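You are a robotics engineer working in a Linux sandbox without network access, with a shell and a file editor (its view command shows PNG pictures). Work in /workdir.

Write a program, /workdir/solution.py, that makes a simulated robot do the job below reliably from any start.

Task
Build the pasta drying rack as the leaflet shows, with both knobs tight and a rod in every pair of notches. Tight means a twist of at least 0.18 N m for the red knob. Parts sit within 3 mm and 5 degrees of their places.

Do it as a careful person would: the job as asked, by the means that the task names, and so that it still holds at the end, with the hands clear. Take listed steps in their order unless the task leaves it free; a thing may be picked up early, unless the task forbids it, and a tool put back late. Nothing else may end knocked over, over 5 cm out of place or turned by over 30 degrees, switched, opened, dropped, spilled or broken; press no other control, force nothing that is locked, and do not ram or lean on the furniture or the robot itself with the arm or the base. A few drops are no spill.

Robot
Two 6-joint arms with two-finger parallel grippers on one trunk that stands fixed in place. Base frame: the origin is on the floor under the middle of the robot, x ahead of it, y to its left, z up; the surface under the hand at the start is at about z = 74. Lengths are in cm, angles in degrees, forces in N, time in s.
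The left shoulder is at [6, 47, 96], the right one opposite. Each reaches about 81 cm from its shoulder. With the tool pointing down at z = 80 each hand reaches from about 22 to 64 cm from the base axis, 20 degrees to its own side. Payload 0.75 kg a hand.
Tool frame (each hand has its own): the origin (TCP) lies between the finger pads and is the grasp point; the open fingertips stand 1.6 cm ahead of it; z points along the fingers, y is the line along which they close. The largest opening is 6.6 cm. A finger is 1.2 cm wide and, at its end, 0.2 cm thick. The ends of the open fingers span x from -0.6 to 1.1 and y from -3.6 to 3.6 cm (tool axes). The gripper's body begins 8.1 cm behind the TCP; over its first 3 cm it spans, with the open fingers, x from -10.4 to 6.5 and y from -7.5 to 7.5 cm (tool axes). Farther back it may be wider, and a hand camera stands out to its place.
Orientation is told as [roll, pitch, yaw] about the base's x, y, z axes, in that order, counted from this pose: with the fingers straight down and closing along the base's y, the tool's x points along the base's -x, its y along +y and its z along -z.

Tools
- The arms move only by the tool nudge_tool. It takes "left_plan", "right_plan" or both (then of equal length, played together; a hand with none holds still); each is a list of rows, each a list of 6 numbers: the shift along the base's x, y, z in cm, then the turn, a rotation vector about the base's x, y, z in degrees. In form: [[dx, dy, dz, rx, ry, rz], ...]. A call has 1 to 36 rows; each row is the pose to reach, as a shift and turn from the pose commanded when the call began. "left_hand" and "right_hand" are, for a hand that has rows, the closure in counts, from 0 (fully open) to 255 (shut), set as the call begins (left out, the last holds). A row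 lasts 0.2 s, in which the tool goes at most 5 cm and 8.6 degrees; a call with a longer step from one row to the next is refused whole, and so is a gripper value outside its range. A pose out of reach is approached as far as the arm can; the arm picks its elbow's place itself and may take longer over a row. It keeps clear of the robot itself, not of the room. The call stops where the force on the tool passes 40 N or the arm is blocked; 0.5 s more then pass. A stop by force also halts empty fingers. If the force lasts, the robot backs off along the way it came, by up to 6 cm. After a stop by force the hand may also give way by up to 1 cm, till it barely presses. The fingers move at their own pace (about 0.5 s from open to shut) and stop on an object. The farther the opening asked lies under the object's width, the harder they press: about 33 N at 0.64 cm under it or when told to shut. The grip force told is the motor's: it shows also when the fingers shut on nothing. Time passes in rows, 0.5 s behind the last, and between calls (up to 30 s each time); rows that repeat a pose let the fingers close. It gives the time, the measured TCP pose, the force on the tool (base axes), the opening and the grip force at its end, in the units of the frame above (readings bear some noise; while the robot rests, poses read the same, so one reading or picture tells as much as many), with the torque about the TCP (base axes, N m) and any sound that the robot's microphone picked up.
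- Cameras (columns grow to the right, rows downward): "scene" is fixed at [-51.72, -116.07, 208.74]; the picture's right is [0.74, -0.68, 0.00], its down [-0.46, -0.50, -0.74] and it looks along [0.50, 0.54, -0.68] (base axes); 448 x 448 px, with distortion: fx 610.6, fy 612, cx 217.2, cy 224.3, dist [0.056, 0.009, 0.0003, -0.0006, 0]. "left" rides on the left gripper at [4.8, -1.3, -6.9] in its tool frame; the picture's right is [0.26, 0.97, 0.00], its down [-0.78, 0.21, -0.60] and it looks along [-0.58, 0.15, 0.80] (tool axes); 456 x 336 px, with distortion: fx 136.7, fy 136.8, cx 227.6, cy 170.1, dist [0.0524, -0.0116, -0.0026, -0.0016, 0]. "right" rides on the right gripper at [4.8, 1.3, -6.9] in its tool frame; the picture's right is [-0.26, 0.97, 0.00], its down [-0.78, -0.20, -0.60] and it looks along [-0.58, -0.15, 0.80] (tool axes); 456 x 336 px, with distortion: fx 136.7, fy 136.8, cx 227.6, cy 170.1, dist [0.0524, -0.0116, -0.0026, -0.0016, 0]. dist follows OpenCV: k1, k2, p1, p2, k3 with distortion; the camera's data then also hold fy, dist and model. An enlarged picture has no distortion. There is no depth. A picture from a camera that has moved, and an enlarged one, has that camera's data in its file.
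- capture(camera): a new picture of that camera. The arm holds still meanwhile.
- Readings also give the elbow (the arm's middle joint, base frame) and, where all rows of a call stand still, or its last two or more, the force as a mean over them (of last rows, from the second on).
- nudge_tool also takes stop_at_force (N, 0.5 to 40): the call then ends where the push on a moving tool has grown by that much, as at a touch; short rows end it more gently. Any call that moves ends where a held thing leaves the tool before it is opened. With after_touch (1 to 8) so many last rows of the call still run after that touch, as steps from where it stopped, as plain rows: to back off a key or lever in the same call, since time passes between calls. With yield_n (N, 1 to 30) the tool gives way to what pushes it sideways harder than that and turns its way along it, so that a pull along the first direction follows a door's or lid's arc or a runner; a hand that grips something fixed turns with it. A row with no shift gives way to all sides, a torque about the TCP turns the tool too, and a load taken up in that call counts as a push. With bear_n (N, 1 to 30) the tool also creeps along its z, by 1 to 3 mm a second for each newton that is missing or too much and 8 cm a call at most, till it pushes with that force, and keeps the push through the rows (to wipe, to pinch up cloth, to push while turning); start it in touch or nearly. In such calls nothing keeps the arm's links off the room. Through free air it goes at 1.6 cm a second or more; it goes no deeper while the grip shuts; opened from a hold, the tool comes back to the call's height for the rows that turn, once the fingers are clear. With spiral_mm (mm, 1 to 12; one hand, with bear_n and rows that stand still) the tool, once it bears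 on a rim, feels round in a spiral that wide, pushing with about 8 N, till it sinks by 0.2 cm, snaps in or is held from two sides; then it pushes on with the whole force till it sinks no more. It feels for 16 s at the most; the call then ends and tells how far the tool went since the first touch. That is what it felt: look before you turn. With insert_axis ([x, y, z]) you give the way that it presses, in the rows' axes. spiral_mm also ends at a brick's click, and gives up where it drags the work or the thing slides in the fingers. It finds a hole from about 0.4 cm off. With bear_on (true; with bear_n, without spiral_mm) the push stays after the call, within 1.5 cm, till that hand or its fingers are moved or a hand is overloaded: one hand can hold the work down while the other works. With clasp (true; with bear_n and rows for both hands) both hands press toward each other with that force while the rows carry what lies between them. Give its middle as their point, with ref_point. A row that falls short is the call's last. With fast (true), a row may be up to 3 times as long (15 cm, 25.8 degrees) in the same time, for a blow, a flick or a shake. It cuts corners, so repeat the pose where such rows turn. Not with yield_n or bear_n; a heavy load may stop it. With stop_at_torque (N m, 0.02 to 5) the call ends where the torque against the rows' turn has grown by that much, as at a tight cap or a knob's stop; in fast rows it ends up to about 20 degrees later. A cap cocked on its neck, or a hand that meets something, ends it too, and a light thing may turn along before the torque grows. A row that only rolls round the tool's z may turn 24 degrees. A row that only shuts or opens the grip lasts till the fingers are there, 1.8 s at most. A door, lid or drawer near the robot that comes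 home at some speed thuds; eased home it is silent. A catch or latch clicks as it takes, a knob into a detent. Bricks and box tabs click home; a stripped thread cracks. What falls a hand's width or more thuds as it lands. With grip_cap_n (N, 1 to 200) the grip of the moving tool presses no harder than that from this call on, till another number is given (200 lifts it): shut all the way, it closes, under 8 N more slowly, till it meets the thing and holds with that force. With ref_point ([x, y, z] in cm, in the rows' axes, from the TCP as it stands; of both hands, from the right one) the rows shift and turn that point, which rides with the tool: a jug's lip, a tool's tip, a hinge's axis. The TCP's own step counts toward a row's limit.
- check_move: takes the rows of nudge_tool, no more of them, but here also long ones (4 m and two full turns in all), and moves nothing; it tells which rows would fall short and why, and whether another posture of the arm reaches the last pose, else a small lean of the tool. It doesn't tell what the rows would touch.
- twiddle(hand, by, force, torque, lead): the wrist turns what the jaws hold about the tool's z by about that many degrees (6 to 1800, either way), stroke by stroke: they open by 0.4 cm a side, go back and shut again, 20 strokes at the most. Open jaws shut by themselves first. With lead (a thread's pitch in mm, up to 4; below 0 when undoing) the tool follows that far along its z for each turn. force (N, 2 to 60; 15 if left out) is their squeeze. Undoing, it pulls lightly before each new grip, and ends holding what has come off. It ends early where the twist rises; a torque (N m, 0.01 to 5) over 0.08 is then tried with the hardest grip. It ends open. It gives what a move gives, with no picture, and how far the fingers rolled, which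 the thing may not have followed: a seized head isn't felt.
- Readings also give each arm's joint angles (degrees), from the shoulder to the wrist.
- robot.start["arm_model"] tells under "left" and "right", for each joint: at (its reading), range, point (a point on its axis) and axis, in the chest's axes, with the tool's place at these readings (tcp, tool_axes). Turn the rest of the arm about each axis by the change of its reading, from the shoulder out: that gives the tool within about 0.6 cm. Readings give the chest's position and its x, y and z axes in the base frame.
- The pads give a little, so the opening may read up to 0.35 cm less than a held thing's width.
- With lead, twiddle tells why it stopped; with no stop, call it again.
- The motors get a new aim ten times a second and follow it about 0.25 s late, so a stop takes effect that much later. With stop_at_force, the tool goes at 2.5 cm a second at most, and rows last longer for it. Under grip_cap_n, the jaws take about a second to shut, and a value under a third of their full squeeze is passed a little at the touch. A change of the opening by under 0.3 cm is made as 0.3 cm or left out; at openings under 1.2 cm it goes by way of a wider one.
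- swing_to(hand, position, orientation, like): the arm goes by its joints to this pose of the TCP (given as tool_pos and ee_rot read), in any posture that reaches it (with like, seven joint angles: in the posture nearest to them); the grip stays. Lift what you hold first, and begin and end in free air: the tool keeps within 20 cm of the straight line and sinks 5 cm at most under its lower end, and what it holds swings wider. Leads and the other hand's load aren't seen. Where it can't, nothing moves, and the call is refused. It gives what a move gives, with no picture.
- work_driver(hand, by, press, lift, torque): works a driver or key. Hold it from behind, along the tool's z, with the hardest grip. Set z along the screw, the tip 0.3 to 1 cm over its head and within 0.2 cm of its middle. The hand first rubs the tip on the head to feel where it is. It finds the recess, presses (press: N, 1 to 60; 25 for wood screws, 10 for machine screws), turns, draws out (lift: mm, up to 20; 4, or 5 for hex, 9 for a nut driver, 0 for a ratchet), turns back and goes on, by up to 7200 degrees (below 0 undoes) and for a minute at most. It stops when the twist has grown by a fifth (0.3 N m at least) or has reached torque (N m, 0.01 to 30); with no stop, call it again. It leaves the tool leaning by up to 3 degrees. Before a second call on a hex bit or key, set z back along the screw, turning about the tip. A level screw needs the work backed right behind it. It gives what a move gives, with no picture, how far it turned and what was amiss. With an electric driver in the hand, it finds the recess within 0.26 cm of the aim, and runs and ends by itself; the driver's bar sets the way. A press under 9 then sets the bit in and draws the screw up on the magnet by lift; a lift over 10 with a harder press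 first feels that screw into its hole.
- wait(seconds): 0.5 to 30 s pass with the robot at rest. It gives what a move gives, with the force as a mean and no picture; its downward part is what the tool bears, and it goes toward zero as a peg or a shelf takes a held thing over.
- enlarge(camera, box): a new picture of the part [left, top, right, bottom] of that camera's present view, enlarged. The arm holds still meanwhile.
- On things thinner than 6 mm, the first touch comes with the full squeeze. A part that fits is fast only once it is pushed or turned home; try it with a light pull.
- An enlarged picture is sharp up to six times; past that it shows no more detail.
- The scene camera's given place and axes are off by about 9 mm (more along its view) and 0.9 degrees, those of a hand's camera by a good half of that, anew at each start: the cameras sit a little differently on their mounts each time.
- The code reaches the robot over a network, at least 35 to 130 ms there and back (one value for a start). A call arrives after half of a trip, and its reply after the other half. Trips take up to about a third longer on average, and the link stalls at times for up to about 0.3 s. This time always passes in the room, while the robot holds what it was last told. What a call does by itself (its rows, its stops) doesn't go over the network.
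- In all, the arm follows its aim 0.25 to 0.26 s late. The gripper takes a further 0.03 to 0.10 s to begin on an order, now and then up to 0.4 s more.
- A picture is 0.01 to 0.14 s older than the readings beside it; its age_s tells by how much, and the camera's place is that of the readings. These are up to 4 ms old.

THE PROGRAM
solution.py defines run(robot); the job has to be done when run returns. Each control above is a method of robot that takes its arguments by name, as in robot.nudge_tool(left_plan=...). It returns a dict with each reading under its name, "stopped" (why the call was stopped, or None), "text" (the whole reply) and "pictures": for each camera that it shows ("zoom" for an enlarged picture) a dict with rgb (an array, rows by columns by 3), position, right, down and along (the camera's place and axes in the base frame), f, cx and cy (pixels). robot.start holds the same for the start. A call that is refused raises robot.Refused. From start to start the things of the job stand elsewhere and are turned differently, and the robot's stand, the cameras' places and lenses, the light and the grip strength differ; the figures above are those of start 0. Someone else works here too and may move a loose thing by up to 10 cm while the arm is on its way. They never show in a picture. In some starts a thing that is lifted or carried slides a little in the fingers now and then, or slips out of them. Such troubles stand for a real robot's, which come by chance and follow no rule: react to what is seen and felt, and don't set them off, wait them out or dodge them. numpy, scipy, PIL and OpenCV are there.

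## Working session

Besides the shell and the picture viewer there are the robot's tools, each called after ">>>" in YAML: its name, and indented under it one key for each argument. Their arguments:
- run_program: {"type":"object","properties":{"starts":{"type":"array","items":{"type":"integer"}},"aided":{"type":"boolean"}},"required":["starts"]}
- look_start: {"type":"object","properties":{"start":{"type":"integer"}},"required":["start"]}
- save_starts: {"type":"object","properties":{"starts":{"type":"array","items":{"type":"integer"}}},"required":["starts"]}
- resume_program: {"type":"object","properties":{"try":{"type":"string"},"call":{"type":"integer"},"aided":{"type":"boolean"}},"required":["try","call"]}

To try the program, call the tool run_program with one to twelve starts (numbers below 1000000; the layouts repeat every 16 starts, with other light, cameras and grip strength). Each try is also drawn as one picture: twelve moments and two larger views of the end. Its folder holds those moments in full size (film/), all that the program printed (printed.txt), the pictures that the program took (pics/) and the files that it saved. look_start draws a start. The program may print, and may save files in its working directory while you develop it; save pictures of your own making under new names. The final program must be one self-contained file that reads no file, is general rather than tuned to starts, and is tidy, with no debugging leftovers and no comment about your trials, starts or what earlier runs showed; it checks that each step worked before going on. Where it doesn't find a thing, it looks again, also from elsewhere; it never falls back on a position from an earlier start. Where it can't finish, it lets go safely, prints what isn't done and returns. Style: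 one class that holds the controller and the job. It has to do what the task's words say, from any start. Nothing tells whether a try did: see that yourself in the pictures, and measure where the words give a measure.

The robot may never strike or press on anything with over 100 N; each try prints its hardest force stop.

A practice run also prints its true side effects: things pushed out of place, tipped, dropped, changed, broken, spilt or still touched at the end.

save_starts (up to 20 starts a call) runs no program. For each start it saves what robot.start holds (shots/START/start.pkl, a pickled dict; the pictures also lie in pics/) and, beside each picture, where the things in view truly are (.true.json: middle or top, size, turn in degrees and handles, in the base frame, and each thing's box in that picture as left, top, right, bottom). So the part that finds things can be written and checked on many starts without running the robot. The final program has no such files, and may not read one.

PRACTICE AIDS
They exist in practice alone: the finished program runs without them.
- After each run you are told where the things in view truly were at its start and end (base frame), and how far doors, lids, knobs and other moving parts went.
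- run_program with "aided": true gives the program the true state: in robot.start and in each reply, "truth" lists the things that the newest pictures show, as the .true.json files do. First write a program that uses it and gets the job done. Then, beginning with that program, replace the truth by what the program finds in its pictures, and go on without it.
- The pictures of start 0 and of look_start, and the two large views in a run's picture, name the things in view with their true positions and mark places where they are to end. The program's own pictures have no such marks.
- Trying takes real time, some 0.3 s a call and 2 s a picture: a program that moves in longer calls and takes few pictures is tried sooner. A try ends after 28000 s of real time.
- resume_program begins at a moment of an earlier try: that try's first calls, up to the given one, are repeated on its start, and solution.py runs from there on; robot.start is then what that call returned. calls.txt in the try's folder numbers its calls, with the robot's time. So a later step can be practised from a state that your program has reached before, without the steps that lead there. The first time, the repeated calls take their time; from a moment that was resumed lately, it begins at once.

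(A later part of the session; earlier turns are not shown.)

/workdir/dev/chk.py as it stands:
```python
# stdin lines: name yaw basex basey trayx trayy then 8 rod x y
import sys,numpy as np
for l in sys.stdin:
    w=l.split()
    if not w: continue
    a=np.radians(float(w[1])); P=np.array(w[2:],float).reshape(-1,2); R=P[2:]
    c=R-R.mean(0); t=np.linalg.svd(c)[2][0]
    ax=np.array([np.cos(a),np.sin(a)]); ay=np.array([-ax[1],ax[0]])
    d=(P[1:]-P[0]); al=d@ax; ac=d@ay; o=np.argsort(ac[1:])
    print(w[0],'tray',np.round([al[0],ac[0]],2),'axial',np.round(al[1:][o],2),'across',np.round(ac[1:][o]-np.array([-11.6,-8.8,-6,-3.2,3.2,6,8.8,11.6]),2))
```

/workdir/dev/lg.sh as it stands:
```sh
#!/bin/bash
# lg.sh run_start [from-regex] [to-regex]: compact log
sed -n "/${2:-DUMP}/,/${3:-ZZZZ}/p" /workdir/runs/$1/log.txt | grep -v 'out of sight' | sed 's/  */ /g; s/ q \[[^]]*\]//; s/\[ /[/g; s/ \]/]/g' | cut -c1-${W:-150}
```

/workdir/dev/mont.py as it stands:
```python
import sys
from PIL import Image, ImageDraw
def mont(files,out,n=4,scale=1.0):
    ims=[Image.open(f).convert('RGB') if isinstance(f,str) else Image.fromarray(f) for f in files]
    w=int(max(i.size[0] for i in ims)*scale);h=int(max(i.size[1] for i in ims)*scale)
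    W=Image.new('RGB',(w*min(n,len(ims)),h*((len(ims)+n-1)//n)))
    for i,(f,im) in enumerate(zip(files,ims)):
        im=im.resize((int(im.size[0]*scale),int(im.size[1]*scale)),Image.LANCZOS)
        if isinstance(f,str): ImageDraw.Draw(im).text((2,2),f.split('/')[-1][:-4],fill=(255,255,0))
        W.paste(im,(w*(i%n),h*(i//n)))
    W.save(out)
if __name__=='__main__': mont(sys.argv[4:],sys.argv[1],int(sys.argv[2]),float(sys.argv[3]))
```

```bash
cd /workdir; cat src/f_motion.py src/h_survey.py
```

```text
    # ------------------------------------------------------------------ driving the arms

    def call(self, tool, **arguments):
        reply = getattr(self.robot, tool)(**arguments)
        if "time" in reply:
            self.note(reply)
        return reply

    def note(self, reply):
        """Takes in the readings; the coarse joint angles are refined by the tool's pose."""
        weights = np.diag([100, 100, 100, 700, 700, 700.0]) ** 2
        for arm in self.arms:
            rotation = Rotation.from_euler("xyz", reply[f"{arm.name}_ee_rot"], degrees=True).as_rotvec()
            pose = to_pose(np.r_[reply[f"{arm.name}_tool_pos"], rotation]) @ TOOL_DOWN
            joints = np.radians(np.delete(reply[f"{arm.name}_joint angles"], 2)) * JOINT_SIGNS[arm.name]
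            slope = self.joint_twists(arm.name, joints, pose)
            miss = to_twist(invert(self.forward(arm.name, joints)) @ pose)
            arm.joints = joints + np.linalg.solve(slope.T @ weights @ slope + 1e6 * np.eye(6), slope.T @ weights @ miss)
            arm.opening, arm.twist = reply[f"{arm.name}_opening"], -pose[:3, 2] @ reply[f"{arm.name}_moment"]
            arm.shape, arm.gripping = self.finger_shape(arm.opening), reply[f"{arm.name}_grip_force"] > 5

    def give(self, arm, joints, point, force):
        """How far the aim of the soft joints must lead for the tool to push with a force at one of its points."""
        frame = shift(*carry(self.forward(arm.name, joints), np.array([point]))[0])
        return self.joint_twists(arm.name, joints, frame)[:3].T @ force / JOINT_STIFFNESS

    def sag(self, arm, joints):
        return self.give(arm, joints, (0, 0, -12), (0, 0, 10)) * (0, 1.08, 0.8, 0, 0, 0)

    def swing(self, arm, aim):
        """Goes to joint aims by the joints. Unlike rows this is absolute, and can pass a straight wrist."""
        pose = self.forward(arm.name, aim) @ TOOL_DOWN
        try:
            reply = self.call("swing_to", hand=arm.name, position=pose[:3, 3].tolist(),
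                              orientation=Rotation.from_matrix(pose[:3, :3]).as_euler("xyz", degrees=True).tolist(),
                              like=np.insert(np.degrees(aim) * JOINT_SIGNS[arm.name], 2, 0).tolist())
        except self.robot.Refused:
            return False
        arm.aim = arm.joints if reply["stopped"] else aim
        return not reply["stopped"]

    def anchor(self, arm):
        """Makes the motors' aim known again, where the arm stands."""
        arm.aim, arm.lag, arm.trim = arm.joints + self.sag(arm, arm.joints), np.zeros(6), np.zeros(6)
        self.swing(arm, arm.aim.clip(*JOINT_LIMITS))

    def send(self, arm, aims, **options):
        """Sends joint aims as rows. Tells whether all were played."""
        poses = [self.forward(arm.name, arm.aim)]
        for before, aim in zip([arm.aim, *aims], aims):
            step = gap(poses[-1], self.forward(arm.name, aim))
            limit = 8.2 if np.abs(aim - before)[:5].any() else 23.5
            count = int(max(np.linalg.norm(step[:3]) / 4.7, np.degrees(np.linalg.norm(step[3:])) / limit)) + 1
            poses += list(self.forward(arm.name, np.linspace(before, aim, count + 1)[1:]))
        for first in range(0, len(poses) - 1, 36):
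            rows = np.array([gap(poses[first], pose) for pose in poses[first + 1:first + 37]])
            rows[:, 3:] = np.degrees(rows[:, 3:])
            reply = self.call("nudge_tool", **{f"{arm.name}_plan": rows.round(4).tolist()}, **options)
            if reply["stopped"] or "out of reach" in reply["text"]:
                self.anchor(arm)
                return False
        arm.aim = aims[-1]
        return True

    def play(self, arm, aims, **options):
        """Plays joint aims, and minds the loads. Tells whether all were played."""
        bends = np.array([arm.aim, *aims])[:, 4]
        straight = np.flatnonzero((np.abs(bends[1:]) < 0.2) | (bends[1:] * bends[:-1] < 0))
        if len(straight) and np.abs(bends - bends[0]).max() > 0.2:
            first, last = straight[0], straight[np.argmax(np.diff(straight, append=999) > 1)] + 1
            last = min(last, len(aims) - 1)
            done = (self.send(arm, aims[:first] or [arm.aim], **options)
                    and (self.swing(arm, aims[last]) or self.send(arm, aims[first:last + 1]))
                    and (last + 1 == len(aims) or self.play(arm, aims[last + 1:])))
        else:
            done = self.send(arm, aims, **options)
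        for each in self.arms:
            if each.load and each.opening < 0.1:
                self.drop(each)
        return done

    def drop(self, arm):
        """Notes that a hand has lost its load."""
        part, arm.load = arm.load, None
        self.attach(part, None)
        part.lost = part.fallen = True
        raise RuntimeError(f"{part.name} slipped out of the {arm.name} hand")

    def drive(self, arm, path, pace=1.0, free=True, **options):
        """Follows true joint waypoints, leading each joint by its sag and stiction. `free` means out of touch."""
        path = np.vstack([arm.joints, np.array(path) - arm.bias])
        path = np.where(np.ptp(path, axis=0) < SMALLEST_STEP, arm.joints, path)
        path = np.vstack([path[:1]] + [np.linspace(a, b, 4)[1:] for a, b in zip(path, path[1:])])
        poses = self.forward(arm.name, path)
        effort = np.r_[0, np.cumsum(np.max([np.linalg.norm(np.diff(poses[:, :3, 3], axis=0), axis=1) / 4.2,
                                            np.linalg.norm(np.diff(poses[:, :3, :3], axis=0), axis=(1, 2)) / 0.19,
                                            np.abs(np.diff(path, axis=0)).max(1) / 0.17], 0) / pace + 1e-9)]
        steps = np.ones(int(effort[-1] + 1.6))
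        steps[-1] = 0.4
        marks = np.cumsum(steps) / steps.sum() * effort[-1]
        aims, before, arm.lag = [], arm.joints, np.zeros(6)
        for joints in np.column_stack([np.interp(marks, effort, column) for column in path.T]):
            arm.lag = np.where(np.abs(joints - before) > 0.0003, np.sign(joints - before) * JOINT_STICTION, arm.lag)
            aims.append(joints + self.sag(arm, joints) + arm.lag + arm.trim)
            before = joints
        arrived = self.play(arm, aims, **options)
        if arrived and free:
            arm.trim = np.clip(arm.trim + before - arm.joints, -0.035, 0.035)
        walk = np.abs(np.diff(path, axis=0)).sum(0).clip(0, 1)
        self.cov[arm.slot, arm.slot] += np.diag(walk * np.radians(0.03) ** 2)
        return arrived

    def glide(self, arm, goal, pace=0.5, **options):
        """Moves the tool along a straight line to a true pose."""
        start, path = self.where(arm), [arm.joints + arm.bias]
        step = gap(start, goal)
        for share in np.linspace(0, 1, 2 + int(np.linalg.norm(step[:3]) / 1.5 + 6 * np.linalg.norm(step[3:])))[1:]:
            pose, joints = advance(start, share * step), path[-1]
            for _ in range(3):
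                slope = self.joint_twists(arm.name, joints, pose) * [[1], [1], [1], [15], [15], [15]]
                miss = to_twist(invert(self.forward(arm.name, joints)) @ pose) * [1, 1, 1, 15, 15, 15]
                joints = joints + np.linalg.solve(slope.T @ slope + 2 * np.eye(6), slope.T @ miss)
            path.append(joints)
        return self.drive(arm, path[1:], pace, **options)

    def raise_by(self, arm, height, pace=0.5, **options):
        return self.glide(arm, shift(z=height) @ self.where(arm), pace, **options)

    def settle(self, arm, goal, point=FINGERTIP, tolerance=(0.08, 0.08, 0.25), degrees=0.7, tries=4):
        """Brings a point of the tool within tolerance of where a goal pose puts it; by the wrist alone if that will do."""
        lever, tolerance = shift(*point), np.r_[tolerance, np.full(3, np.radians(degrees))]
        for attempt in range(tries + 1):
            joints, now = arm.joints + arm.bias, self.where(arm) @ lever
            miss = gap(now, goal @ lever) / tolerance
            if np.abs(miss).max() < 1 or attempt == tries:
                return np.abs(miss).max() < 1
            slope = self.joint_twists(arm.name, joints, shift(*now[:3, 3]))[:, 3:] / tolerance[:, None]
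            step = np.linalg.lstsq(slope, miss, rcond=0.02)[0]
            fine = np.abs(miss - slope @ step).max() < 0.9
            if not (self.drive(arm, [joints + np.r_[0, 0, 0, step]]) if fine else self.glide(arm, goal, 0.4)):
                return False

    @staticmethod
    def resting(arm):
        """The present aim without the lead for stiction, under which the joints would creep on."""
        lag, arm.lag = arm.lag, np.zeros(6)
        return arm.aim - lag

    def roll(self, arm, degrees, pace, **options):
        """Turns the last joint to an angle, by `pace` degrees a row."""
        aim, rows = self.resting(arm), 1 + int(abs(np.degrees(arm.aim[5]) - degrees) / pace)
        return self.play(arm, list(np.linspace(aim, np.r_[aim[:5], np.radians(degrees)], rows + 1)[1:]), **options)

    @staticmethod
    def counts(opening):
        return int(np.clip(round((MAX_OPENING - opening) * 255 / MAX_OPENING), 0, 255))

    def set_fingers(self, arm, opening):
        """Opens the fingers to a width, or shuts them hard for 0."""
        self.play(arm, [self.resting(arm)], **{f"{arm.name}_hand": self.counts(opening)})

    # ------------------------------------------------------------------ finding the parts

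    def top_view(self, views):
        """The table from above: how much each cell looks like each material, and which cells were seen."""
        cells = np.stack([MAP_X, MAP_Y, np.full_like(MAP_X, TABLE_Z + 1.3)], -1)
        layers, total = np.zeros(MAP_X.shape + (7,), np.float32), np.full(MAP_X.shape, 1e-9, np.float32)
        for view in views:
            raised = [t for t in self.things if t.shape and (t.kind == "arm" or self.middle(t)[2] > TABLE_Z + 8)]
            rows, columns = np.mgrid[:view.size[1]:4, :view.size[0]:4]
            depth = self.cast(self.scene(view, raised), self.rays(view, np.c_[columns.ravel(), rows.ravel()]))[0]
            clear = cv2.erode((depth > 500).reshape(rows.shape).astype(np.float32), np.ones((5, 5)), borderValue=0)
            camera = self.where(view.arm.camera, view)
            pixels = self.project(view, carry(invert(camera), cells)).astype(np.float32)
            sight = cells - camera[:3, 3]
            weight = cv2.remap(clear, pixels / 4, None, cv2.INTER_LINEAR) * (sight[..., 2] ** 2 / (sight ** 2).sum(-1)) ** 6
            seen = weight > 1e-5
            colours = cv2.remap(view.image, pixels, None, cv2.INTER_LINEAR)[seen]
            layers[seen] += weight[seen, None] * self.likeness(colours, view.green)
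            total[seen] += weight[seen]
        return layers / total[..., None]

    @staticmethod
    def distances(mask):
        """How far each map cell lies from a mask."""
        return cv2.distanceTransform((~mask).astype(np.uint8), cv2.DIST_L2, 5) * CELL

    def grown(self, mask, distance):
        """A map mask grown by a distance, or shrunk by a negative one."""
        return self.distances(~mask) > -distance if distance < 0 else self.distances(mask) <= distance

    def covered(self, parts, margin):
        """The map cells that lie under parts."""
        return self.under([(part.kind, self.where(part)) for part in parts], margin)

    def under(self, hulls, margin):
        mask = np.zeros(MAP_X.shape, bool)
        for kind, pose in hulls:
            middle = carry(pose, np.mean(HULLS[kind][:2], 0)[None])[0]
            cells = np.stack([MAP_X, MAP_Y, np.full_like(MAP_X, middle[2])], -1)
            near = np.hypot(MAP_X - middle[0], MAP_Y - middle[1]) < 17 + margin
            mask[near] |= self.to_hull(kind, pose, cells[near]) <= margin
        return mask

    def map_table(self, layers):
        """Maps the table top and the leaflet that stands on it."""
        green = self.grown(self.grown(layers[..., GREEN] > 0.6, -1), 1)
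        labels, sizes = cv2.connectedComponentsWithStats(self.grown(green, 1.5).astype(np.uint8))[1:3]
        outline = cv2.convexHull(cv2.findNonZero((green & (labels == 1 + sizes[1:, 4].argmax())).astype(np.uint8)))
        table = cv2.fillConvexPoly(np.zeros(MAP_X.shape, np.uint8), outline, 1).astype(bool)
        foreign = cv2.blur(layers[..., GREEN], (9, 9)) < 0.3
        leaflet = self.grown(self.grown(foreign & (MAP_X > 45) & self.grown(table, 3), -8), 9.5)
        self.table, self.to_leaflet = table & ~leaflet, self.distances(leaflet)

    def map_rest(self, layers):
        """Maps the walnut rest that the rods lie on."""
        found = [part for part in self.parts if not part.lost and part.parent not in self.arms]
        known = self.covered([part for part in found if part.kind != "rod"], 1.5)
        near = self.covered([part for part in found if part.kind == "rod" and not part.seat], 7) | (self.to_rest < 1)
        rest = (layers[..., WALNUT] > 0.5) & self.grown(self.table, -2) & near & ~known
        self.to_rest = self.distances(self.grown(self.grown(rest, 1.2), -1.2))

    @staticmethod
    def spots(layer, half_length, half_width):
        """Yields the poses at which a rectangle stands out in a map layer, best first."""
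        size = int((half_length + 2.5) / CELL)
        x, y = np.mgrid[-size:size + 1, -size:size + 1] * CELL
        angles = np.radians(np.arange(0, 180, 2.5 if half_width < 1 else 5 if half_length > half_width else 180))
        scores = []
        for angle in angles:
            edge = np.maximum(np.abs(x * np.cos(angle) + y * np.sin(angle)) - half_length,
                              np.abs(y * np.cos(angle) - x * np.sin(angle)) - half_width)
            inside, ring = ramp(edge, 0.15, -0.15), ramp(edge, 0.15, 0.5) * ramp(edge, 1.6, 1.3)
            scores.append(cv2.filter2D(layer, -1, inside / inside.sum() - 0.8 * ring / ring.sum(), borderType=cv2.BORDER_CONSTANT))
        angle, score = angles[np.argmax(scores, 0)], np.max(scores, 0)
        while score.max() > 0.22:
            cell = np.unravel_index(score.argmax(), score.shape)
            pose = shift(MAP_X[cell], MAP_Y[cell], TABLE_Z) @ turn("z", angle[cell])
            yield pose
            along, across = np.abs(np.stack([MAP_X - MAP_X[cell], MAP_Y - MAP_Y[cell]], -1) @ pose[:2, :2]).transpose(2, 0, 1)
            score[(along < half_length + 2) & (across < half_width + 1.2)] = 0

    def recognise(self, part, poses, views, shifts, degrees, parent=None):
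        """Takes the one of several poses that fits the pictures best. Tells whether any fits."""
        ratings = []
        for pose in poses:
            self.put(part, parent, pose, shifts, degrees)
            ratings.append(self.rating(part, views))
        self.put(part, parent, poses[int(np.argmax(ratings))], shifts, degrees)
        return max(ratings) > 0.33 and any([self.measure(view, part) for view in self.best_views(part, views)])

    def rating(self, part, views):
        """How well a part fits pictures near where it is thought to be, from 0 to about 0.7."""
        fits = [fit for fit in (self.sight(view, part) for view in self.best_views(part, views)) if fit]
        return sum((0.6 * fit.quality + 0.4 * fit.weakest) * fit.count for fit in fits) / (10 + sum(fit.count for fit in fits))

    def best_views(self, part, views):
        """The three pictures that show a part best."""
        point = self.middle(part)

        def badness(view):
            camera = self.where(view.arm.camera, view)
            pixel = self.project(view, carry(invert(camera), point[None]))[0]
            outside = (np.abs(pixel / view.size - (0.5, 0.35)) - (0.35, 0.25)).clip(0).sum()
            return np.linalg.norm(point - camera[:3, 3]) + 100 * outside
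        return sorted(views, key=badness)[:3]

    def identify(self, part, spot, views):
        """Finds out how a part lies at a spot of the table, or leaves it lost as it was."""
        pose, ways = part.pose, LYING[part.kind][3] + TUMBLED.get(part.kind, []) * part.fallen
        if part.kind == "rod" or part.fallen:
            spread = (0.7, 0.7, 0.6), (2, 2, 10) if part.kind == "knob" else 2
        else:
            spread = (1.0, 1.0, 0.01), (0.03, 0.03, 3)
        if not self.recognise(part, [spot @ way for way in ways], views, *spread):
            part.pose, part.lost = pose, True
        part.spot = spot

    def detect(self, kind, views, layers):
        """Looks for the lost parts of a kind in the top view."""
        material, half_length, half_width, _ = LYING[kind]
        missing = [part for part in self.parts if part.lost and part.kind == kind]
        if not missing:
            return
        others = [part for part in self.parts if not part.lost and self.middle(part)[2] < TABLE_Z + 8]
        layer = layers[..., material] * self.grown(self.table, -1)
        layer *= ~self.covered([part for part in others if LYING[part.kind][0] == material], 0.5)
        if kind == "bearer":
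            layer *= (self.to_rest > 1) * ~self.covered([part for part in others if part.kind == "rod"], 0.5)
        for spot in islice(self.spots(layer, half_length, half_width), len(missing) + 3):
            self.identify(missing[0], spot, views)
            missing = [part for part in missing if part.lost]
            if not missing:
                break

    def look_over(self, point, distance, yaw=0, arms=None):
        """A picture of the surroundings of a point, from a free place above it."""
        yaws, lean, back = np.mgrid[-90:91:30, 0:61:15, 0:13:4].reshape(3, -1)
        for arm in arms or self.arms:
            heading = np.degrees(np.arctan2(*(point - SHOULDER[arm.name])[1::-1]))
            poses = upright_tool(*point, heading + yaws, lean) @ shift(-3, 0, -distance - back)
            joints, cost = self.rate(arm, [poses, poses @ shift(z=3)], MAX_OPENING, self.obstacles(), True)
            if np.isfinite(cost).any():
                self.withdraw(self.other(arm))
                best = np.argmin(cost + lean / 20 + back / 4 + np.abs(yaws - yaw) / 45)
                self.travel(arm, joints[0, best], None if arm.load else MAX_OPENING)
                return self.photograph(arm)
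        raise RuntimeError("no hand can look there")

    def survey(self, offset=0.0):
        """Pictures of the whole table, each arm over its own half."""
        views = []
        for arm, ys in ((self.left, (12, 40)), (self.right, (-58, -33, -9))):
            stops = [(x, y) for i, y in enumerate(ys) for x in ((29, 44), (44, 29))[i % 2]]
            for x, y in stops if arm is self.left else stops[::-1]:
                self.go(arm, upright_tool(x - offset, y + offset, 104, lean=x - 31), None if arm.load else MAX_OPENING)
                views.append(self.photograph(arm))
                if not arm.load:
                    self.measure(views[-1], arm)
        return views

    def find_base(self, views):
        """Finds the base anew, with whatever stands on it, since a move along its edges hardly shows nearby."""
        base, layers = self.base, self.top_view(views)
        layer = (layers[..., PINE] + layers[..., STEEL] * self.seats[0].done) * self.grown(self.table, -1)
        spots = [spot @ spin("z", 180 * (spot[:2, 0] @ base.pose[:2, 0] < 0))
                 for spot in islice(self.spots(layer, *LYING["base"][1:3]), 2)]
        pose = base.pose
        if not self.recognise(base, [pose, *spots], views, (1.0, 1.0, 0.01), (0.03, 0.03, 3)):
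            base.pose, base.lost = pose, True
            raise RuntimeError("the base is not in sight")

    def take_stock(self, views):
        """Checks the loose parts against the pictures of a survey, and finds those that are lost."""
        if self.table is None:
            self.map_table(self.top_view(views))
            self.find_base(views)
            for view in views:
                self.measure(view, self.base)
            self.map_table(self.top_view(views))
        for part in self.parts[1:]:
            if not part.lost and not part.seat and part.parent not in self.arms:
                self.loosen(part, (0.1, 0.1, 0.002), (0.03, 0.03, 0.5))
                part.lost = self.rating(part, views) < 0.5
        layers = self.top_view(views)
        for kind in ("upright", "rod", "tray", "knob", "bearer"):
            self.detect(kind, views, layers)
        for part in self.parts:
            if not part.lost:
                self.keep_above_table(part)
        self.map_rest(self.top_view(views))
```

```bash
cd /workdir; W=175 dev/lg.sh 038_start41 'FILL tray' 'FILLED tray' | grep -v -E 'rating|^\[[0-9]+ [0-9]+s\] (rod|bearer|knob|upright)' | grep -v -E ' v [0-9]+ (rod|bearer|knob|upright|right|left)' | head -120
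```

```text
[92 111s] FILL tray
[92 111s] GRASP right tray 1 5
[93 116s] drive right 17 5.5s at [63.17 -37.31 81.88] miss [-0.15 0.11 -0.32 -0.06 0.57 -0.15] F [-9.3, -0.9, 0.6] o 2.64
[93 116s] settled True [-0.16 0.11 -0.33 -0.06 0.57 -0.15]
[94 116s] v 35 tray 1 OK q=0.86/0.55 n=383 d [0.01 -0.16 -0.18 0.03 -0.23 -0.13]
[95 117s] drive right 3 1.3s at [63.83 -36.28 78.22] miss [0.05 -0.05 0.04 -0.04 -0.23 0.23] F [-8.1, -0.4, 1.8] o 2.64
[95 117s] settled True [0.06 -0.05 0.05 -0.04 -0.23 0.23]
[96 117s] v 36 tray 1 OK q=0.87/0.50 n=260 d [-0. -0.12 -0. -0.01 0. 0.03]
[97 119s] drive right 2 1.3s at [64.51 -35.89 75.94] miss [0.01 0.15 -0.02 -0.05 0.1 0.02] F [-9.3, -1.1, 3.4] o 2.64
[97 119s] settled True [0.01 0.15 -0.03 -0.05 0.11 0.02]
[98 120s] gripped 0.22
[99 121s] drive right 5 1.4s at [64.27 -35.81 81.35] miss [0.24 -0.03 0.61 -0.04 -1.02 -0.12] F [2.2, 0.0, -5.8] o 0.22
[100 121s] v 37 tray 1 OK q=0.85/0.50 n=172 d [0.04 -0.03 -0.07 0.18 -0.23 0.17]
[101 128s] drive right 27 7.2s at [48.49 -20.93 82.95] miss [-0.03 -0.16 -0.35 -0.4 0.83 0.24] F [-6.4, -5.6, -1.0] o 0.22
[102 129s] drive right 1 1.0s at [48.44 -20.46 82.25] miss [-0.11 0.04 0.04 0.02 -0.1 -0.1] F [-7.9, -6.4, 0.1] o 0.22
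[103 129s] v 38 tray 1 OK q=0.70/0.47 n=172 d [0.03 0.02 0.02 0.26 0.12 0.41]
[103 129s] v 38 base 1 OK q=0.87/0.50 n=48 d [0.15 0. 0.02 -0.02 -0.01 -0.02]
[104 130s] drive right 2 1.2s at [48.42 -20.85 80.09] miss [0.02 -0.23 -0.11 0.11 0.07 -0.3] F [1.0, 0.8, 0.4] o 0.22
[105 131s] drive right 1 0.8s at [48.45 -20.99 80.08] miss [-0.02 0.01 0.05 -0.09 0.03 0.2] F [-0.4, -0.5, -1.8] o 0.22
[105 131s] settled True [-0.02 -0.07 -0.07 0.43 0.19 0.06]
[106 131s] v 39 tray 1 OK q=0.76/0.50 n=170 d [0.05 -0.03 0.21 0.51 -1.57 -0.17]
[106 131s] v 39 base 1 OK q=0.85/0.50 n=62 d [0.06 0.01 0.01 -0.06 0.07 0.05]
[107 132s] drive right 1 1.1s at [48.43 -21.19 79.45] miss [-0.02 0.16 -0.03 -0.29 -0.09 0.13] F [1.4, 0.5, 1.5] o 0.22
[108 133s] drive right 1 0.8s at [48.43 -21.12 79.41] miss [-0.01 0.02 0.01 0.11 0.02 -0.23] F [-3.2, -2.7, -1.5] o 0.22
[108 133s] settled True [-0.01 0.08 -0.02 -0.46 -0.11 -0.09]
[109 134s] drive right 1 1.0s at [48.68 -21.02 79.03] miss [-0.27 -0.01 -0.67 -0.02 0.52 -0.17] F [-7.5, -5.8, 10.1] o 0.22
[111 136s] pushed 1.0 [48.74 -20.94 79.02] [-6.0, -4.5, 9.1]
[111 136s] LOWERED tray False [0.34 0.06 0.49 0.08 -0.71 0.3] radial [-0.21 -0.27]
[112 137s] drive right 1 0.9s at [48.59 -21.06 79.86] miss [0.15 0.12 0.41 0.45 -0.37 0.17] F [0.9, 0.7, -5.8] o 0.22
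[113 138s] drive right 2 1.0s at [48.18 -20.25 82.17] miss [0.07 -0.06 -0.04 0.08 0.37 0.09] F [0.6, 1.2, -6.4] o 0.22
[114 138s] v 40 tray 1 OK q=0.74/0.50 n=114 d [-0.01 0.01 0.01 0.13 0.07 0.11]
[114 138s] v 40 base 1 OK q=0.87/0.50 n=45 d [-0.02 0.02 0.02 -0.01 0.08 -0.05]
[115 140s] drive right 2 1.4s at [48.66 -20.91 80.22] miss [-0.26 -0.14 -0.36 -0.53 0.49 0.08] F [0.0, 0.1, 0.7] o 0.22
[116 140s] drive right 1 0.8s at [48.43 -21.11 79.82] miss [-0.04 0.06 0.04 -0.11 -0.07 -0.14] F [0.4, -0.4, 1.6] o 0.22
[116 140s] settled True [-0.03 0.07 0.03 -0.11 -0.07 -0.14]
[117 140s] v 41 tray 1 OK q=0.75/0.50 n=172 d [0.05 -0.03 0.15 0.23 -1. -0.23]
[117 140s] v 41 base 1 OK q=0.87/0.50 n=66 d [0.03 -0. 0.01 -0.04 0.04 0.08]
[118 141s] drive right 1 1.1s at [48.27 -21.13 79.29] miss [0.12 0.1 0.04 0.32 -0.17 0.09] F [-6.4, -6.1, 1.1] o 0.22
[119 142s] drive right 1 0.8s at [48.35 -20.93 79.27] miss [0.02 -0.09 -0. -0.18 -0.15 -0.09] F [-0.8, -0.2, -2.2] o 0.22
[119 142s] settled True [0.04 -0.09 0.06 -0.16 -0.03 -0.13]
[120 143s] drive right 1 1.0s at [48.5 -20.84 78.98] miss [-0.12 -0.18 -0.69 -0.32 0.44 -0.25] F [-1.8, 0.6, 9.3] o 0.22
[122 145s] pushed 1.0 [48.51 -20.84 78.97] [-2.0, -0.8, 11.9]
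[122 145s] LOWERED tray False [0.13 0.16 0.54 0.2 -0.61 0.38] radial [0.01 -0.21]
[123 146s] drive right 1 1.0s at [48.44 -20.93 79.85] miss [0.07 0.09 0.33 0.43 -0.32 0.2] F [0.0, 0.8, -5.8] o 0.22
[124 147s] drive right 2 1.0s at [48.2 -20.35 82.09] miss [0.01 0.06 -0.06 -0.12 0.2 -0.28] F [1.4, 0.4, -4.7] o 0.22
[125 147s] v 42 tray 1 OK q=0.74/0.50 n=148 d [-0. 0.01 0. 0.15 0.06 0.08]
[125 147s] v 42 base 1 OK q=0.87/0.50 n=48 d [0.01 0. 0.01 -0. 0. -0.07]
[126 149s] drive right 2 1.4s at [48.53 -20.88 80.03] miss [-0.15 -0.16 -0.25 -0.2 0.3 0.18] F [-0.9, 0.8, 1.3] o 0.22
[127 150s] drive right 1 0.8s at [48.38 -20.9 79.81] miss [0. -0.13 -0.03 -0.3 -0.2 -0.27] F [4.7, 4.0, -0.7] o 0.22
[127 150s] settled True [0.02 -0.11 -0.06 -0.3 -0.2 -0.27]
[128 150s] v 43 tray 1 OK q=0.75/0.50 n=170 d [0.04 -0.02 0.16 0.38 -1.08 -0.22]
[128 150s] v 43 base 1 OK q=0.86/0.50 n=63 d [-0. 0.01 -0.01 -0.05 0.03 0.07]
[129 151s] drive right 1 1.1s at [48.39 -21.15 79.26] miss [-0.02 0.12 -0.01 0.04 0.22 0.14] F [1.4, 0.0, 1.1] o 0.22
[129 151s] settled True [-0.03 0.1 0.01 0.04 0.22 0.14]
[130 152s] drive right 1 1.0s at [48.59 -21.05 78.97] miss [-0.22 0.02 -0.77 0.15 0.25 -0.29] F [-8.5, -7.5, 11.4] o 0.22
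[132 154s] pushed 1.0 [48.64 -21.03 78.97] [-8.9, -7.5, 10.1]
[132 154s] LOWERED tray False [0.26 -0.04 0.64 -0.13 -0.25 0.34] radial [-0.22 -0.14]
[133 155s] drive right 1 0.9s at [48.52 -21.17 79.87] miss [0.11 0.14 0.23 0.43 -0.4 0.29] F [0.5, 0.3, -6.1] o 0.22
[134 156s] drive right 2 1.0s at [48.14 -20.25 81.91] miss [0.02 -0. 0.02 0.13 0. -0.39] F [1.0, 0.1, -5.8] o 0.22
[135 156s] v 44 tray 1 OK q=0.73/0.48 n=114 d [0.02 -0. -0.01 -0.03 -0.11 -0.03]
[135 156s] v 44 base 1 OK q=0.87/0.50 n=46 d [-0.01 -0.01 0. -0.04 0.01 -0.07]
[136 157s] drive right 2 1.4s at [48.48 -20.87 80.03] miss [-0.1 -0.18 -0.32 -0.45 0.4 0.09] F [0.0, 1.1, 0.8] o 0.22
[137 158s] drive right 1 0.8s at [48.28 -21.04 79.7] miss [0.1 -0.02 0.01 -0.06 -0.15 -0.15] F [0.4, 0.3, 1.1] o 0.22
[137 158s] settled True [0.11 -0. -0.01 -0.06 -0.15 -0.15]
[138 158s] v 45 tray 1 OK q=0.76/0.50 n=170 d [0.04 -0.02 0.12 0.25 -0.69 -0.22]
[138 158s] v 45 base 1 OK q=0.87/0.50 n=65 d [0.01 0.03 0.01 -0.01 0.05 0.07]
[139 159s] drive right 1 1.0s at [48.48 -21.07 79.16] miss [-0.13 0.02 0.03 0.13 0.13 0.18] F [-3.7, -4.5, 0.4] o 0.22
[140 160s] drive right 1 0.8s at [48.34 -21.06 79.14] miss [0.04 0.01 -0.01 -0. -0.03 0.18] F [-0.2, 0.2, -2.0] o 0.22
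[140 160s] settled True [0.02 -0.01 0.03 0.07 -0.28 0.25]
[141 161s] drive right 1 1.0s at [48.41 -21.02 78.82] miss [-0.05 -0.02 -0.68 -0.17 0.16 -0.31] F [-3.9, -3.3, 10.8] o 0.24
[143 163s] pushed 1.0 [48.42 -21.01 78.81] [-2.2, -1.2, 12.6]
[143 163s] LOWERED tray False [0.06 0. 0.54 0.08 -0.27 0.35] radial [-0.04 -0.04]
[144 164s] drive right 1 1.0s at [48.34 -21.07 79.77] miss [0.08 0.06 0.28 0.24 -0.39 -0.26] F [1.6, 0.3, -6.4] o 0.22
[144 164s] SETBACK RuntimeError('tray 1 does not go in') ['assemble', 'fill', 'fit_part']
[144 164s] DUMP set144.pkl call 144
[145 168s] drive right 32 3.7s at [32.81 -50.31 104.36] miss [0.19 0.01 -0.36 0.05 0.51 -0.08] F [6.7, -0.8, 0.6] o 0.22
[146 170s] drive left 23 2.4s at [28.94 12.05 104.09] miss [0.06 -0.05 -0.09 0.26 0.05 0.1] F [-4.0, 6.7, -3.4] o 6.6
[148 172s] drive left 10 1.8s at [43.98 11.88 104.13] miss [0.02 0.12 -0.13 0.03 -0.02 -0.08] F [-3.8, 3.9, -1.8] o 6.6
[150 174s] drive left 22 2.4s at [44.08 40.02 104.26] miss [-0.08 -0.02 -0.26 -0.14 0.59 0.16] F [6.7, -1.3, 1.8] o 6.6
[152 176s] drive left 10 1.6s at [28.89 40.05 104.1] miss [0.11 -0.05 -0.1 0.24 0.21 -0.13] F [5.7, -0.4, 2.1] o 6.6
[154 179s] drive right 34 3.3s at [43.84 -8.82 103.46] miss [0.16 -0.18 0.54 0.53 -0.4 -0.17] F [-7.6, -9.5, -5.3] o 0.22
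[156 181s] drive right 11 1.7s at [29.23 -8.9 104.01] miss [-0.23 -0.1 -0.01 -0.23 0.15 0.32] F [6.2, 9.2, 1.3] o 0.22
[158 183s] drive right 21 2.1s at [29. -33.11 104.22] miss [-0. 0.11 -0.22 -0.33 0.81 -0.16] F [4.0, 3.4, 0.1] o 0.22
[160 185s] drive right 10 1.7s at [43.9 -32.95 103.49] miss [0.1 -0.05 0.51 0.23 -1.06 -0.14] F [-6.2, -2.1, -2.3] o 0.22
[162 187s] drive right 17 2.1s at [44. -57.96 104.26] miss [-0. -0.04 -0.26 0.39 0.23 0.15] F [8.4, -1.8, 1.9] o 0.22
[164 188s] drive right 10 1.7s at [29. -57.97 104.09] miss [0. -0.03 -0.09 0.09 0.29 -0.25] F [5.9, -1.9, 0.4] o 0.22
[165 188s] v 50 base 1 OK q=0.86/0.53 n=240 d [-0.21 0.02 0.01 0.07 0.12 -0.1]
[165 188s] v 53 base 1 OK q=0.83/0.51 n=74 d [-0.02 -0.04 -0.01 -0.15 0.04 0.22]
[165 188s] right bias [-1.23 -0.05 0.19 2.03 0.46 -1.16] sd [0.1 0.09 0.14 0.06 0.1 0.14] cam [5.52 0.99 -6.92]
[165 188s] left bias [-0.55 0.04 0.14 0.36 -2.13 -0.37] sd [0.08 0.12 0.2 0.08 0.15 0.13] cam [5.12 -1.33 -6.9]
[165 188s] base 1 [42.97 -19.26 75.53] 101.6 on None
[165 188s] tray 1 [32.02 -53.04 104.72] -0.0 on right
[165 188s] DUMP stock165.pkl call 165
[165 188s] DUMP f00.pkl call 165
[165 188s] FILL tray
[165 188s] SETBACK RuntimeError("tray 1 can't be fitted as it is held") ['assemble', 'fill', 'fit_part']
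[165 188s] DUMP set165.pkl call 165
[166 193s] drive right 8 4.2s at [33.09 -50.35 103.66] miss [-0.09 0.05 0.34 -0.34 -0.87 0.5] F [-5.2, 0.9, -2.8] o 0.22
[167 194s] drive left 5 1.0s at [32.93 42.27 103.55] miss [0.07 0.03 0.45 -0.12 -0.95 -0.16] F [-4.0, 0.7, -2.3] o 6.6
[168 196s] drive left 21 2.2s at [25.07 16.01 103.97] miss [-0.07 -0.01 0.03 -0.14 0.11 0.02] F [-3.1, 6.2, -3.7] o 6.6
[170 198s] drive left 9 1.9s at [39.97 15.92 104.08] miss [0.03 0.08 -0.08 0.26 -0.21 0.08] F [-5.2, 4.2, -2.0] o 6.6
[172 200s] drive left 21 2.4s at [39.99 43.95 104.35] miss [0.01 0.05 -0.35 -0.18 0.67 0.12] F [5.8, -1.3, 3.4] o 6.6
[174 202s] drive left 10 1.7s at [25.03 44.13 104.08] miss [-0.03 -0.13 -0.08 0.11 0.48 -0.24] F [4.5, -0.2, 0.9] o 6.6
[176 205s] drive right 36 3.3s at [39.72 -4.96 104.33] miss [0.28 -0.04 -0.33 -0.33 -0.08 -0.47] F [-7.1, -10.1, -6.3] o 0.22
[178 207s] drive right 10 1.7s at [25.29 -4.86 103.96] miss [-0.29 -0.14 0.04 0.01 0.33 0.37] F [5.6, 11.2, 0.6] o 0.22
[180 209s] drive right 23 2.0s at [24.96 -29.16 104.09] miss [0.04 0.16 -0.09 -0.48 0.69 -0.18] F [4.1, 3.7, 1.1] o 0.22
[182 210s] drive right 10 1.7s at [39.9 -28.92 103.62] miss [0.1 -0.08 0.38 0.46 -1.18 -0.1] F [-3.9, -2.3, -4.4] o 0.22
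[184 213s] drive right 18 2.1s at [39.99 -54.09 104.24] miss [0.01 0.09 -0.24 0.49 0.63 0.1] F [6.8, -1.6, 1.2] o 0.22
[186 214s] drive right 10 1.7s at [25.08 -53.93 104.05] miss [-0.08 -0.07 -0.05 -0.08 0.77 0.18] F [3.9, -1.0, 0.5] o 0.22
[187 214s] v 63 base 1 OK q=0.86/0.52 n=121 d [0.05 0.14 -0.01 0.02 0.04 1.49]
[187 214s] v 60 base 1 OK q=0.84/0.52 n=197 d [-0.02 -0.13 -0.07 0.01 0.13 0.11]
[187 214s] right bias [-1.22 -0.09 0.14 2.03 0.46 -1.08] sd [0.11 0.1 0.13 0.07 0.1 0.14] cam [5.52 0.99 -6.91]
[187 214s] left bias [-0.55 0.05 0.13 0.37 -2.13 -0.38] sd [0.09 0.13 0.2 0.08 0.15 0.12] cam [5.12 -1.33 -6.91]
[187 214s] base 1 [42.96 -19.25 75.52] 101.5 on None
[187 214s] tray 1 [28.15 -49.04 104.76] -0.6 on right
[187 214s] DUMP stock187.pkl call 187
[187 214s] LAY right tray 1 [26.5 -23.5 74.]
[188 219s] drive left 8 5.0s at [32.9 42.24 103.54] miss [0.1 0.06 0.46 -0.17 -1.12 0.22] F [-5.3, 0.9, -3.2] o 6.6
[189 222s] drive right 33 3.2s at [31.36 -26.61 79.25] miss [0.04 0.08 0.39 0.62 -0.36 0.14] F [-2.6, -3.6, 1.0] o 0.22
[190 222s] v 66 tray 1 OK q=0.72/0.44 n=172 d [-0.02 -0.02 -0.07 -0.73 0.71 -0.14]
```

```bash
cd /workdir; for s in 41 42 43 45 46; do echo == $s; grep -E 'SETBACK|False|WRUNG|REPLY' runs/038_start$s/log.txt | grep -v -E 'settled|rolled|the twist|torque' | cut -c1-190; done; python3 dev/chk.py <<E
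41 -78 43.0 -18.9 43.1 -18.8 37.1 -20.1 46.1 -18.3 31.6 -21.4 54.3 -16.4 34.4 -20.7 51.6 -17.1 39.9 -19.6 48.8 -17.6
42 97 47.5 -29.1 47.7 -29.2 53.5 -28.3 41.5 -29.7 56.3 -28.0 59.0 -27.6 36.0 -30.4 38.8 -30.1 50.7 -28.7 44.3 -29.4
43 -94 47.0 -31.7 47.1 -31.6 43.9 -31.4 41.1 -31.3 58.6 -32.6 35.4 -30.8 55.8 -32.3 38.3 -31.1 50.2 -32.0 53.0 -32.2
45 -87.5 47.7 -29.9 47.7 -30.0 53.7 -29.7 41.7 -30.3 38.9 -30.3 36.1 -30.5 59.3 -29.5 56.5 -29.6 50.9 -29.8 44.5 -30.1
46 123 45.8 -16.6 45.8 -16.6 50.9 -13.3 40.8 -19.8 36.1 -23.0 55.5 -10.2 38.5 -21.4 53.1 -11.7 43.2 -18.4 48.5 -14.8
E
```

```text
== 41
[111 136s] LOWERED tray False [ 0.34  0.06  0.49  0.08 -0.71  0.3 ] radial [-0.21 -0.27]
[122 145s] LOWERED tray False [ 0.13  0.16  0.54  0.2  -0.61  0.38] radial [ 0.01 -0.21]
[132 154s] LOWERED tray False [ 0.26 -0.04  0.64 -0.13 -0.25  0.34] radial [-0.22 -0.14]
[143 163s] LOWERED tray False [ 0.06  0.    0.54  0.08 -0.27  0.35] radial [-0.04 -0.04]
[144 164s] SETBACK RuntimeError('tray 1 does not go in') ['assemble', 'fill', 'fit_part']
[165 188s] SETBACK RuntimeError("tray 1 can't be fitted as it is held") ['assemble', 'fill', 'fit_part']
[384 489s] WRUNG 0.31 friction 0.02 grip 32.7
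[462 619s] WRUNG 0.3 friction 0.03 grip 33.0
== 42
[79 92s] SETBACK RuntimeError('tray 1 is not where it was') ['assemble', 'fill', 'fetch', 'pick', 'close_on', 'mislay']
[134 155s] LOWERED tray False [ 0.23  0.15  0.43  0.32 -0.49 -0.05] radial [ 0.01 -0.28]
[315 390s] WRUNG 0.28 friction 0.04 grip 32.0
[324 398s] WRUNG 0.25 friction 0.04 grip 31.9
[407 530s] WRUNG 0.3 friction 0.04 grip 32.2
== 43
[174 212s] LOWERED upright False [ 0.54  0.    1.85  0.23 -1.04 -0.07] radial [0.55 0.17]
[191 228s] LOWERED upright False [ 0.07 -0.06  1.66  1.68 13.27 -0.59] radial [-0.37 -0.11]
[194 231s] SETBACK RuntimeError('upright 1 has slid in the fingers') ['assemble', 'fill', 'fit_part', 'look_at_seat']
[405 535s] WRUNG 0.31 friction 0.02 grip 31.6
[492 677s] WRUNG 0.34 friction 0.04 grip 30.6
== 45
[153 163s] SETBACK RuntimeError('base 1 is not where it was') ['assemble', 'fill', 'fit_part', 'look_at_seat']
[200 221s] SETBACK RuntimeError('upright 1 slipped out of the right hand') ['assemble', 'fill', 'fit_part', 'lower_into', 'push', 'play', 'drop']
[426 510s] WRUNG 0.31 friction 0.04 grip 33.2
[511 639s] WRUNG 0.19 friction 0.04 grip 33.2
[520 647s] WRUNG 0.21 friction 0.04 grip 32.9
[529 655s] WRUNG 0.2 friction 0.04 grip 33.1
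[539 663s] WRUNG 0.21 friction 0.04 grip 33.1
[548 671s] WRUNG 0.2 friction 0.04 grip 33.3
== 46
[270 364s] WRUNG 0.32 friction 0.03 grip 33.6
[357 504s] WRUNG 0.29 friction 0.04 grip 33.7
41 tray [-0.08  0.12] axial [ 0.08 -0.03 -0.05  0.04  0.06 -0.07  0.03 -0.1 ] across [-0.07  0.01 -0.02  0.02 -0.04 -0.06 -0.01 -0.03]
42 tray [-0.12 -0.19] axial [0.09 0.02 0.06 0.01 0.09 0.14 0.07 0.11] across [ 0.   -0.07 -0.05 -0.02  0.01  0.03 -0.04 -0.03]
43 tray [-0.11  0.09] axial [-0.09  0.01  0.01 -0.08  0.08  0.08 -0.02  0.09] across [-0.03  0.08  0.09  0.09  0.01  0.02  0.02  0.03]
45 tray [ 0.1 -0. ] axial [0.09 0.02 0.14 0.06 0.04 0.06 0.08 0.11] across [-0.02 -0.01 -0.01 -0.01  0.    0.    0.    0.01]
46 tray [0. 0.] axial [ 0.08  0.13 -0.01  0.04 -0.09  0.04 -0.05 -0.08] across [-0.02  0.01 -0.07 -0.04 -0.04 -0.06 -0.06  0.02]
```

```bash
cd /workdir; W=130 dev/lg.sh 038_start45 '^\[49[0-9] ' 'FILLED knob' | grep -v -E 'rating| v [0-9]+ (base|tray|upright)' | head -130; python3 dev/mont.py /tmp/m.png 3 1.0 runs/038_start41/v03[7-9].jpg runs/038_start41/v04[0135].jpg
```

```text
[490 608s] rolled True 159 twist -0.01 o 2.85 z 97.76
[492 612s] rolled True -160 twist -0.02 o 4.05 z 97.79
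[493 612s] v 139 bearer 1 OK q=0.80/0.51 n=68 d [0. 0.01 -0. 0.01 -0. -0.07]
[493 612s] v 139 knob 2 OK q=0.76/0.50 n=91 d [-0.01 0.01 -0.09 0.03 0.06 -0.]
[494 614s] drive right 1 1.8s at [47.28 -18.45 97.51] miss [-0.06 0.08 -0.04 0.12 -0.09 -0.08] F [8.2, 6.3, 2.4] o 4.05
[494 614s] settled True [-0.06 0.09 -0.04 0.12 -0.09 -0.08]
[495 615s] regrip 0.12
[496 621s] rolled True 159 twist 0.0 o 2.88 z 97.43
[498 625s] rolled True -160 twist 0.02 o 3.96 z 97.47
[499 625s] v 140 bearer 1 OK q=0.77/0.51 n=70 d [-0. -0.01 0.01 0.02 0.04 0.11]
[499 625s] v 140 knob 2 OK q=0.78/0.50 n=92 d [-0.01 0.01 -0.07 0.01 0.07 -0.]
[499 625s] settled True [0.03 0.05 -0.08 0.08 -0.23 0.]
[500 628s] regrip 0.04
[501 630s] REPLY nudge_tool ['stopped in row 10 (right hand): the torque grew by the amount asked; the commanded pose is now the m
[502 631s] PLAYFAIL from [36.32 29.06 62.41 -3.91 87.06 -160.] at [36.37 30.06 62.77 -4.01 87.09 -59.3] to [36.32 29.06 62.41 -3.9
[502 631s] rolled False -59 twist -0.11 o 2.85 z 97.47
[504 633s] rolled True -160 twist -0.01 o 4.05 z 97.5
[505 633s] v 141 bearer 1 OK q=0.78/0.51 n=72 d [-0.01 0.02 -0. 0.01 0.01 1.92]
[505 633s] v 141 knob 2 OK q=0.74/0.50 n=89 d [-0.02 0.02 -0.04 0.02 0.05 -0.]
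[505 633s] settled True [-0.05 -0.01 -0.15 0.04 0.01 0.]
[506 635s] regrip -0.01
[507 636s] rolled True -157 twist 0.06 o 2.88 z 97.5
[508 636s] rolled True -154 twist 0.21 o 2.88 z 97.5
[509 637s] rolled True -151 twist 0.2 o 2.88 z 97.5
[510 638s] rolled True -148 twist 0.23 o 2.85 z 97.5
[511 639s] rolled True -144 twist 0.21 o 2.85 z 97.5
[511 639s] WRUNG 0.19 friction 0.04 grip 33.2
[513 640s] rolled True -160 twist -0.03 o 4.05 z 97.53
[514 640s] v 142 bearer 1 OK q=0.75/0.52 n=72 d [0.01 -0.01 -0. -0.02 -0.02 -1.94]
[514 640s] v 142 knob 2 OK q=0.78/0.50 n=88 d [-0.01 -0.02 0.02 0.05 0.14 -0.]
[514 640s] settled True [0.03 -0.04 -0.19 -0.04 -0.26 -0.]
[515 643s] regrip -0.01
[516 644s] rolled True -158 twist 0.2 o 2.88 z 97.56
[517 645s] rolled True -154 twist 0.17 o 2.88 z 97.56
[518 645s] rolled True -151 twist 0.19 o 2.88 z 97.56
[519 646s] rolled True -148 twist 0.25 o 2.88 z 97.56
[520 647s] rolled True -144 twist 0.19 o 2.85 z 97.56
[520 647s] WRUNG 0.21 friction 0.04 grip 32.9
[522 649s] rolled True -160 twist -0.01 o 4.05 z 97.56
[523 649s] v 143 bearer 1 OK q=0.76/0.51 n=70 d [-0.01 -0. -0.01 -0.04 -0. -0.35]
[523 649s] v 143 knob 2 OK q=0.75/0.50 n=88 d [-0.01 0. 0.01 0.03 0.07 0.]
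[523 649s] settled True [-0.01 -0.06 -0.23 -0.15 -0.22 -0.]
[524 651s] regrip -0.03
[525 652s] rolled True -158 twist 0.21 o 2.88 z 97.58
[526 652s] rolled True -154 twist 0.19 o 2.88 z 97.58
[527 653s] rolled True -151 twist 0.21 o 2.88 z 97.59
[528 654s] rolled True -148 twist 0.24 o 2.88 z 97.6
[529 655s] rolled True -144 twist 0.2 o 2.85 z 97.6
[529 655s] WRUNG 0.2 friction 0.04 grip 33.1
[531 656s] rolled True -160 twist -0.0 o 4.05 z 97.6
[532 656s] v 144 bearer 1 OK q=0.78/0.51 n=72 d [-0. 0. -0.01 -0.03 0.02 -0.11]
[532 656s] v 144 knob 2 OK q=0.76/0.50 n=90 d [-0.02 0. 0.03 0.03 0.06 0.]
[533 658s] drive right 1 1.9s at [47.23 -18.44 97.41] miss [-0.03 0.06 -0.08 0.09 -0.14 -0.29] F [9.3, 6.3, 1.1] o 4.05
[533 658s] settled True [-0.03 0.06 -0.08 0.09 -0.14 -0.29]
[534 659s] regrip -0.03
[535 660s] rolled True -158 twist 0.25 o 2.88 z 97.41
[536 661s] rolled True -154 twist 0.19 o 2.91 z 97.41
[537 661s] rolled True -151 twist 0.14 o 2.88 z 97.41
[538 662s] rolled True -147 twist 0.24 o 2.88 z 97.42
[539 663s] rolled True -143 twist 0.18 o 2.85 z 97.42
[539 663s] WRUNG 0.21 friction 0.04 grip 33.1
[541 664s] rolled True -160 twist -0.01 o 4.05 z 97.44
[542 664s] v 145 bearer 1 OK q=0.76/0.51 n=66 d [0.01 -0. 0.01 0.01 0.02 -0.04]
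[542 664s] v 145 knob 2 OK q=0.78/0.50 n=90 d [-0.02 0.01 0.04 -0.01 0.03 -0.]
[542 664s] settled True [0. 0.01 -0.1 -0.05 0.17 -0.]
[543 667s] regrip -0.02
[544 668s] rolled True -158 twist 0.19 o 2.88 z 97.45
[545 669s] rolled True -154 twist 0.16 o 2.88 z 97.46
[546 669s] rolled True -151 twist 0.16 o 2.88 z 97.46
[547 670s] rolled True -148 twist 0.24 o 2.88 z 97.46
[548 671s] rolled True -144 twist 0.16 o 2.85 z 97.46
[548 671s] WRUNG 0.2 friction 0.04 grip 33.3
[550 672s] rolled True -160 twist 0.0 o 4.05 z 97.46
[551 672s] v 146 bearer 1 OK q=0.79/0.51 n=67 d [-0. 0. 0.01 0.01 0.01 0.04]
[551 672s] v 146 knob 2 OK q=0.77/0.50 n=90 d [-0.02 0.01 0.04 0.01 0.05 0.]
[551 672s] settled True [0.02 -0.02 -0.12 -0.16 0.14 0.]
[552 675s] regrip -0.02
[553 676s] rolled True -163 twist 0.0 o 2.88 z 97.47
[555 678s] drive right 4 1.3s at [47.08 -18.41 103.37] miss [0.03 0.02 0.1 -0.19 0.27 0.03] F [-10.6, -6.4, -5.6] o 3.99
[556 678s] v 147 bearer 1 OK q=0.80/0.53 n=71 d [0.05 -0.07 0. 0.16 -0.09 3.16]
[556 678s] v 147 knob 2 OK q=0.82/0.50 n=56 d [-0.01 0. -0.04 -0.05 -0.11 -0.]
[556 678s] FILLED knob 2 0.07 [-0.02 -0. -0.06 0.5 0.11 -159.95]
```

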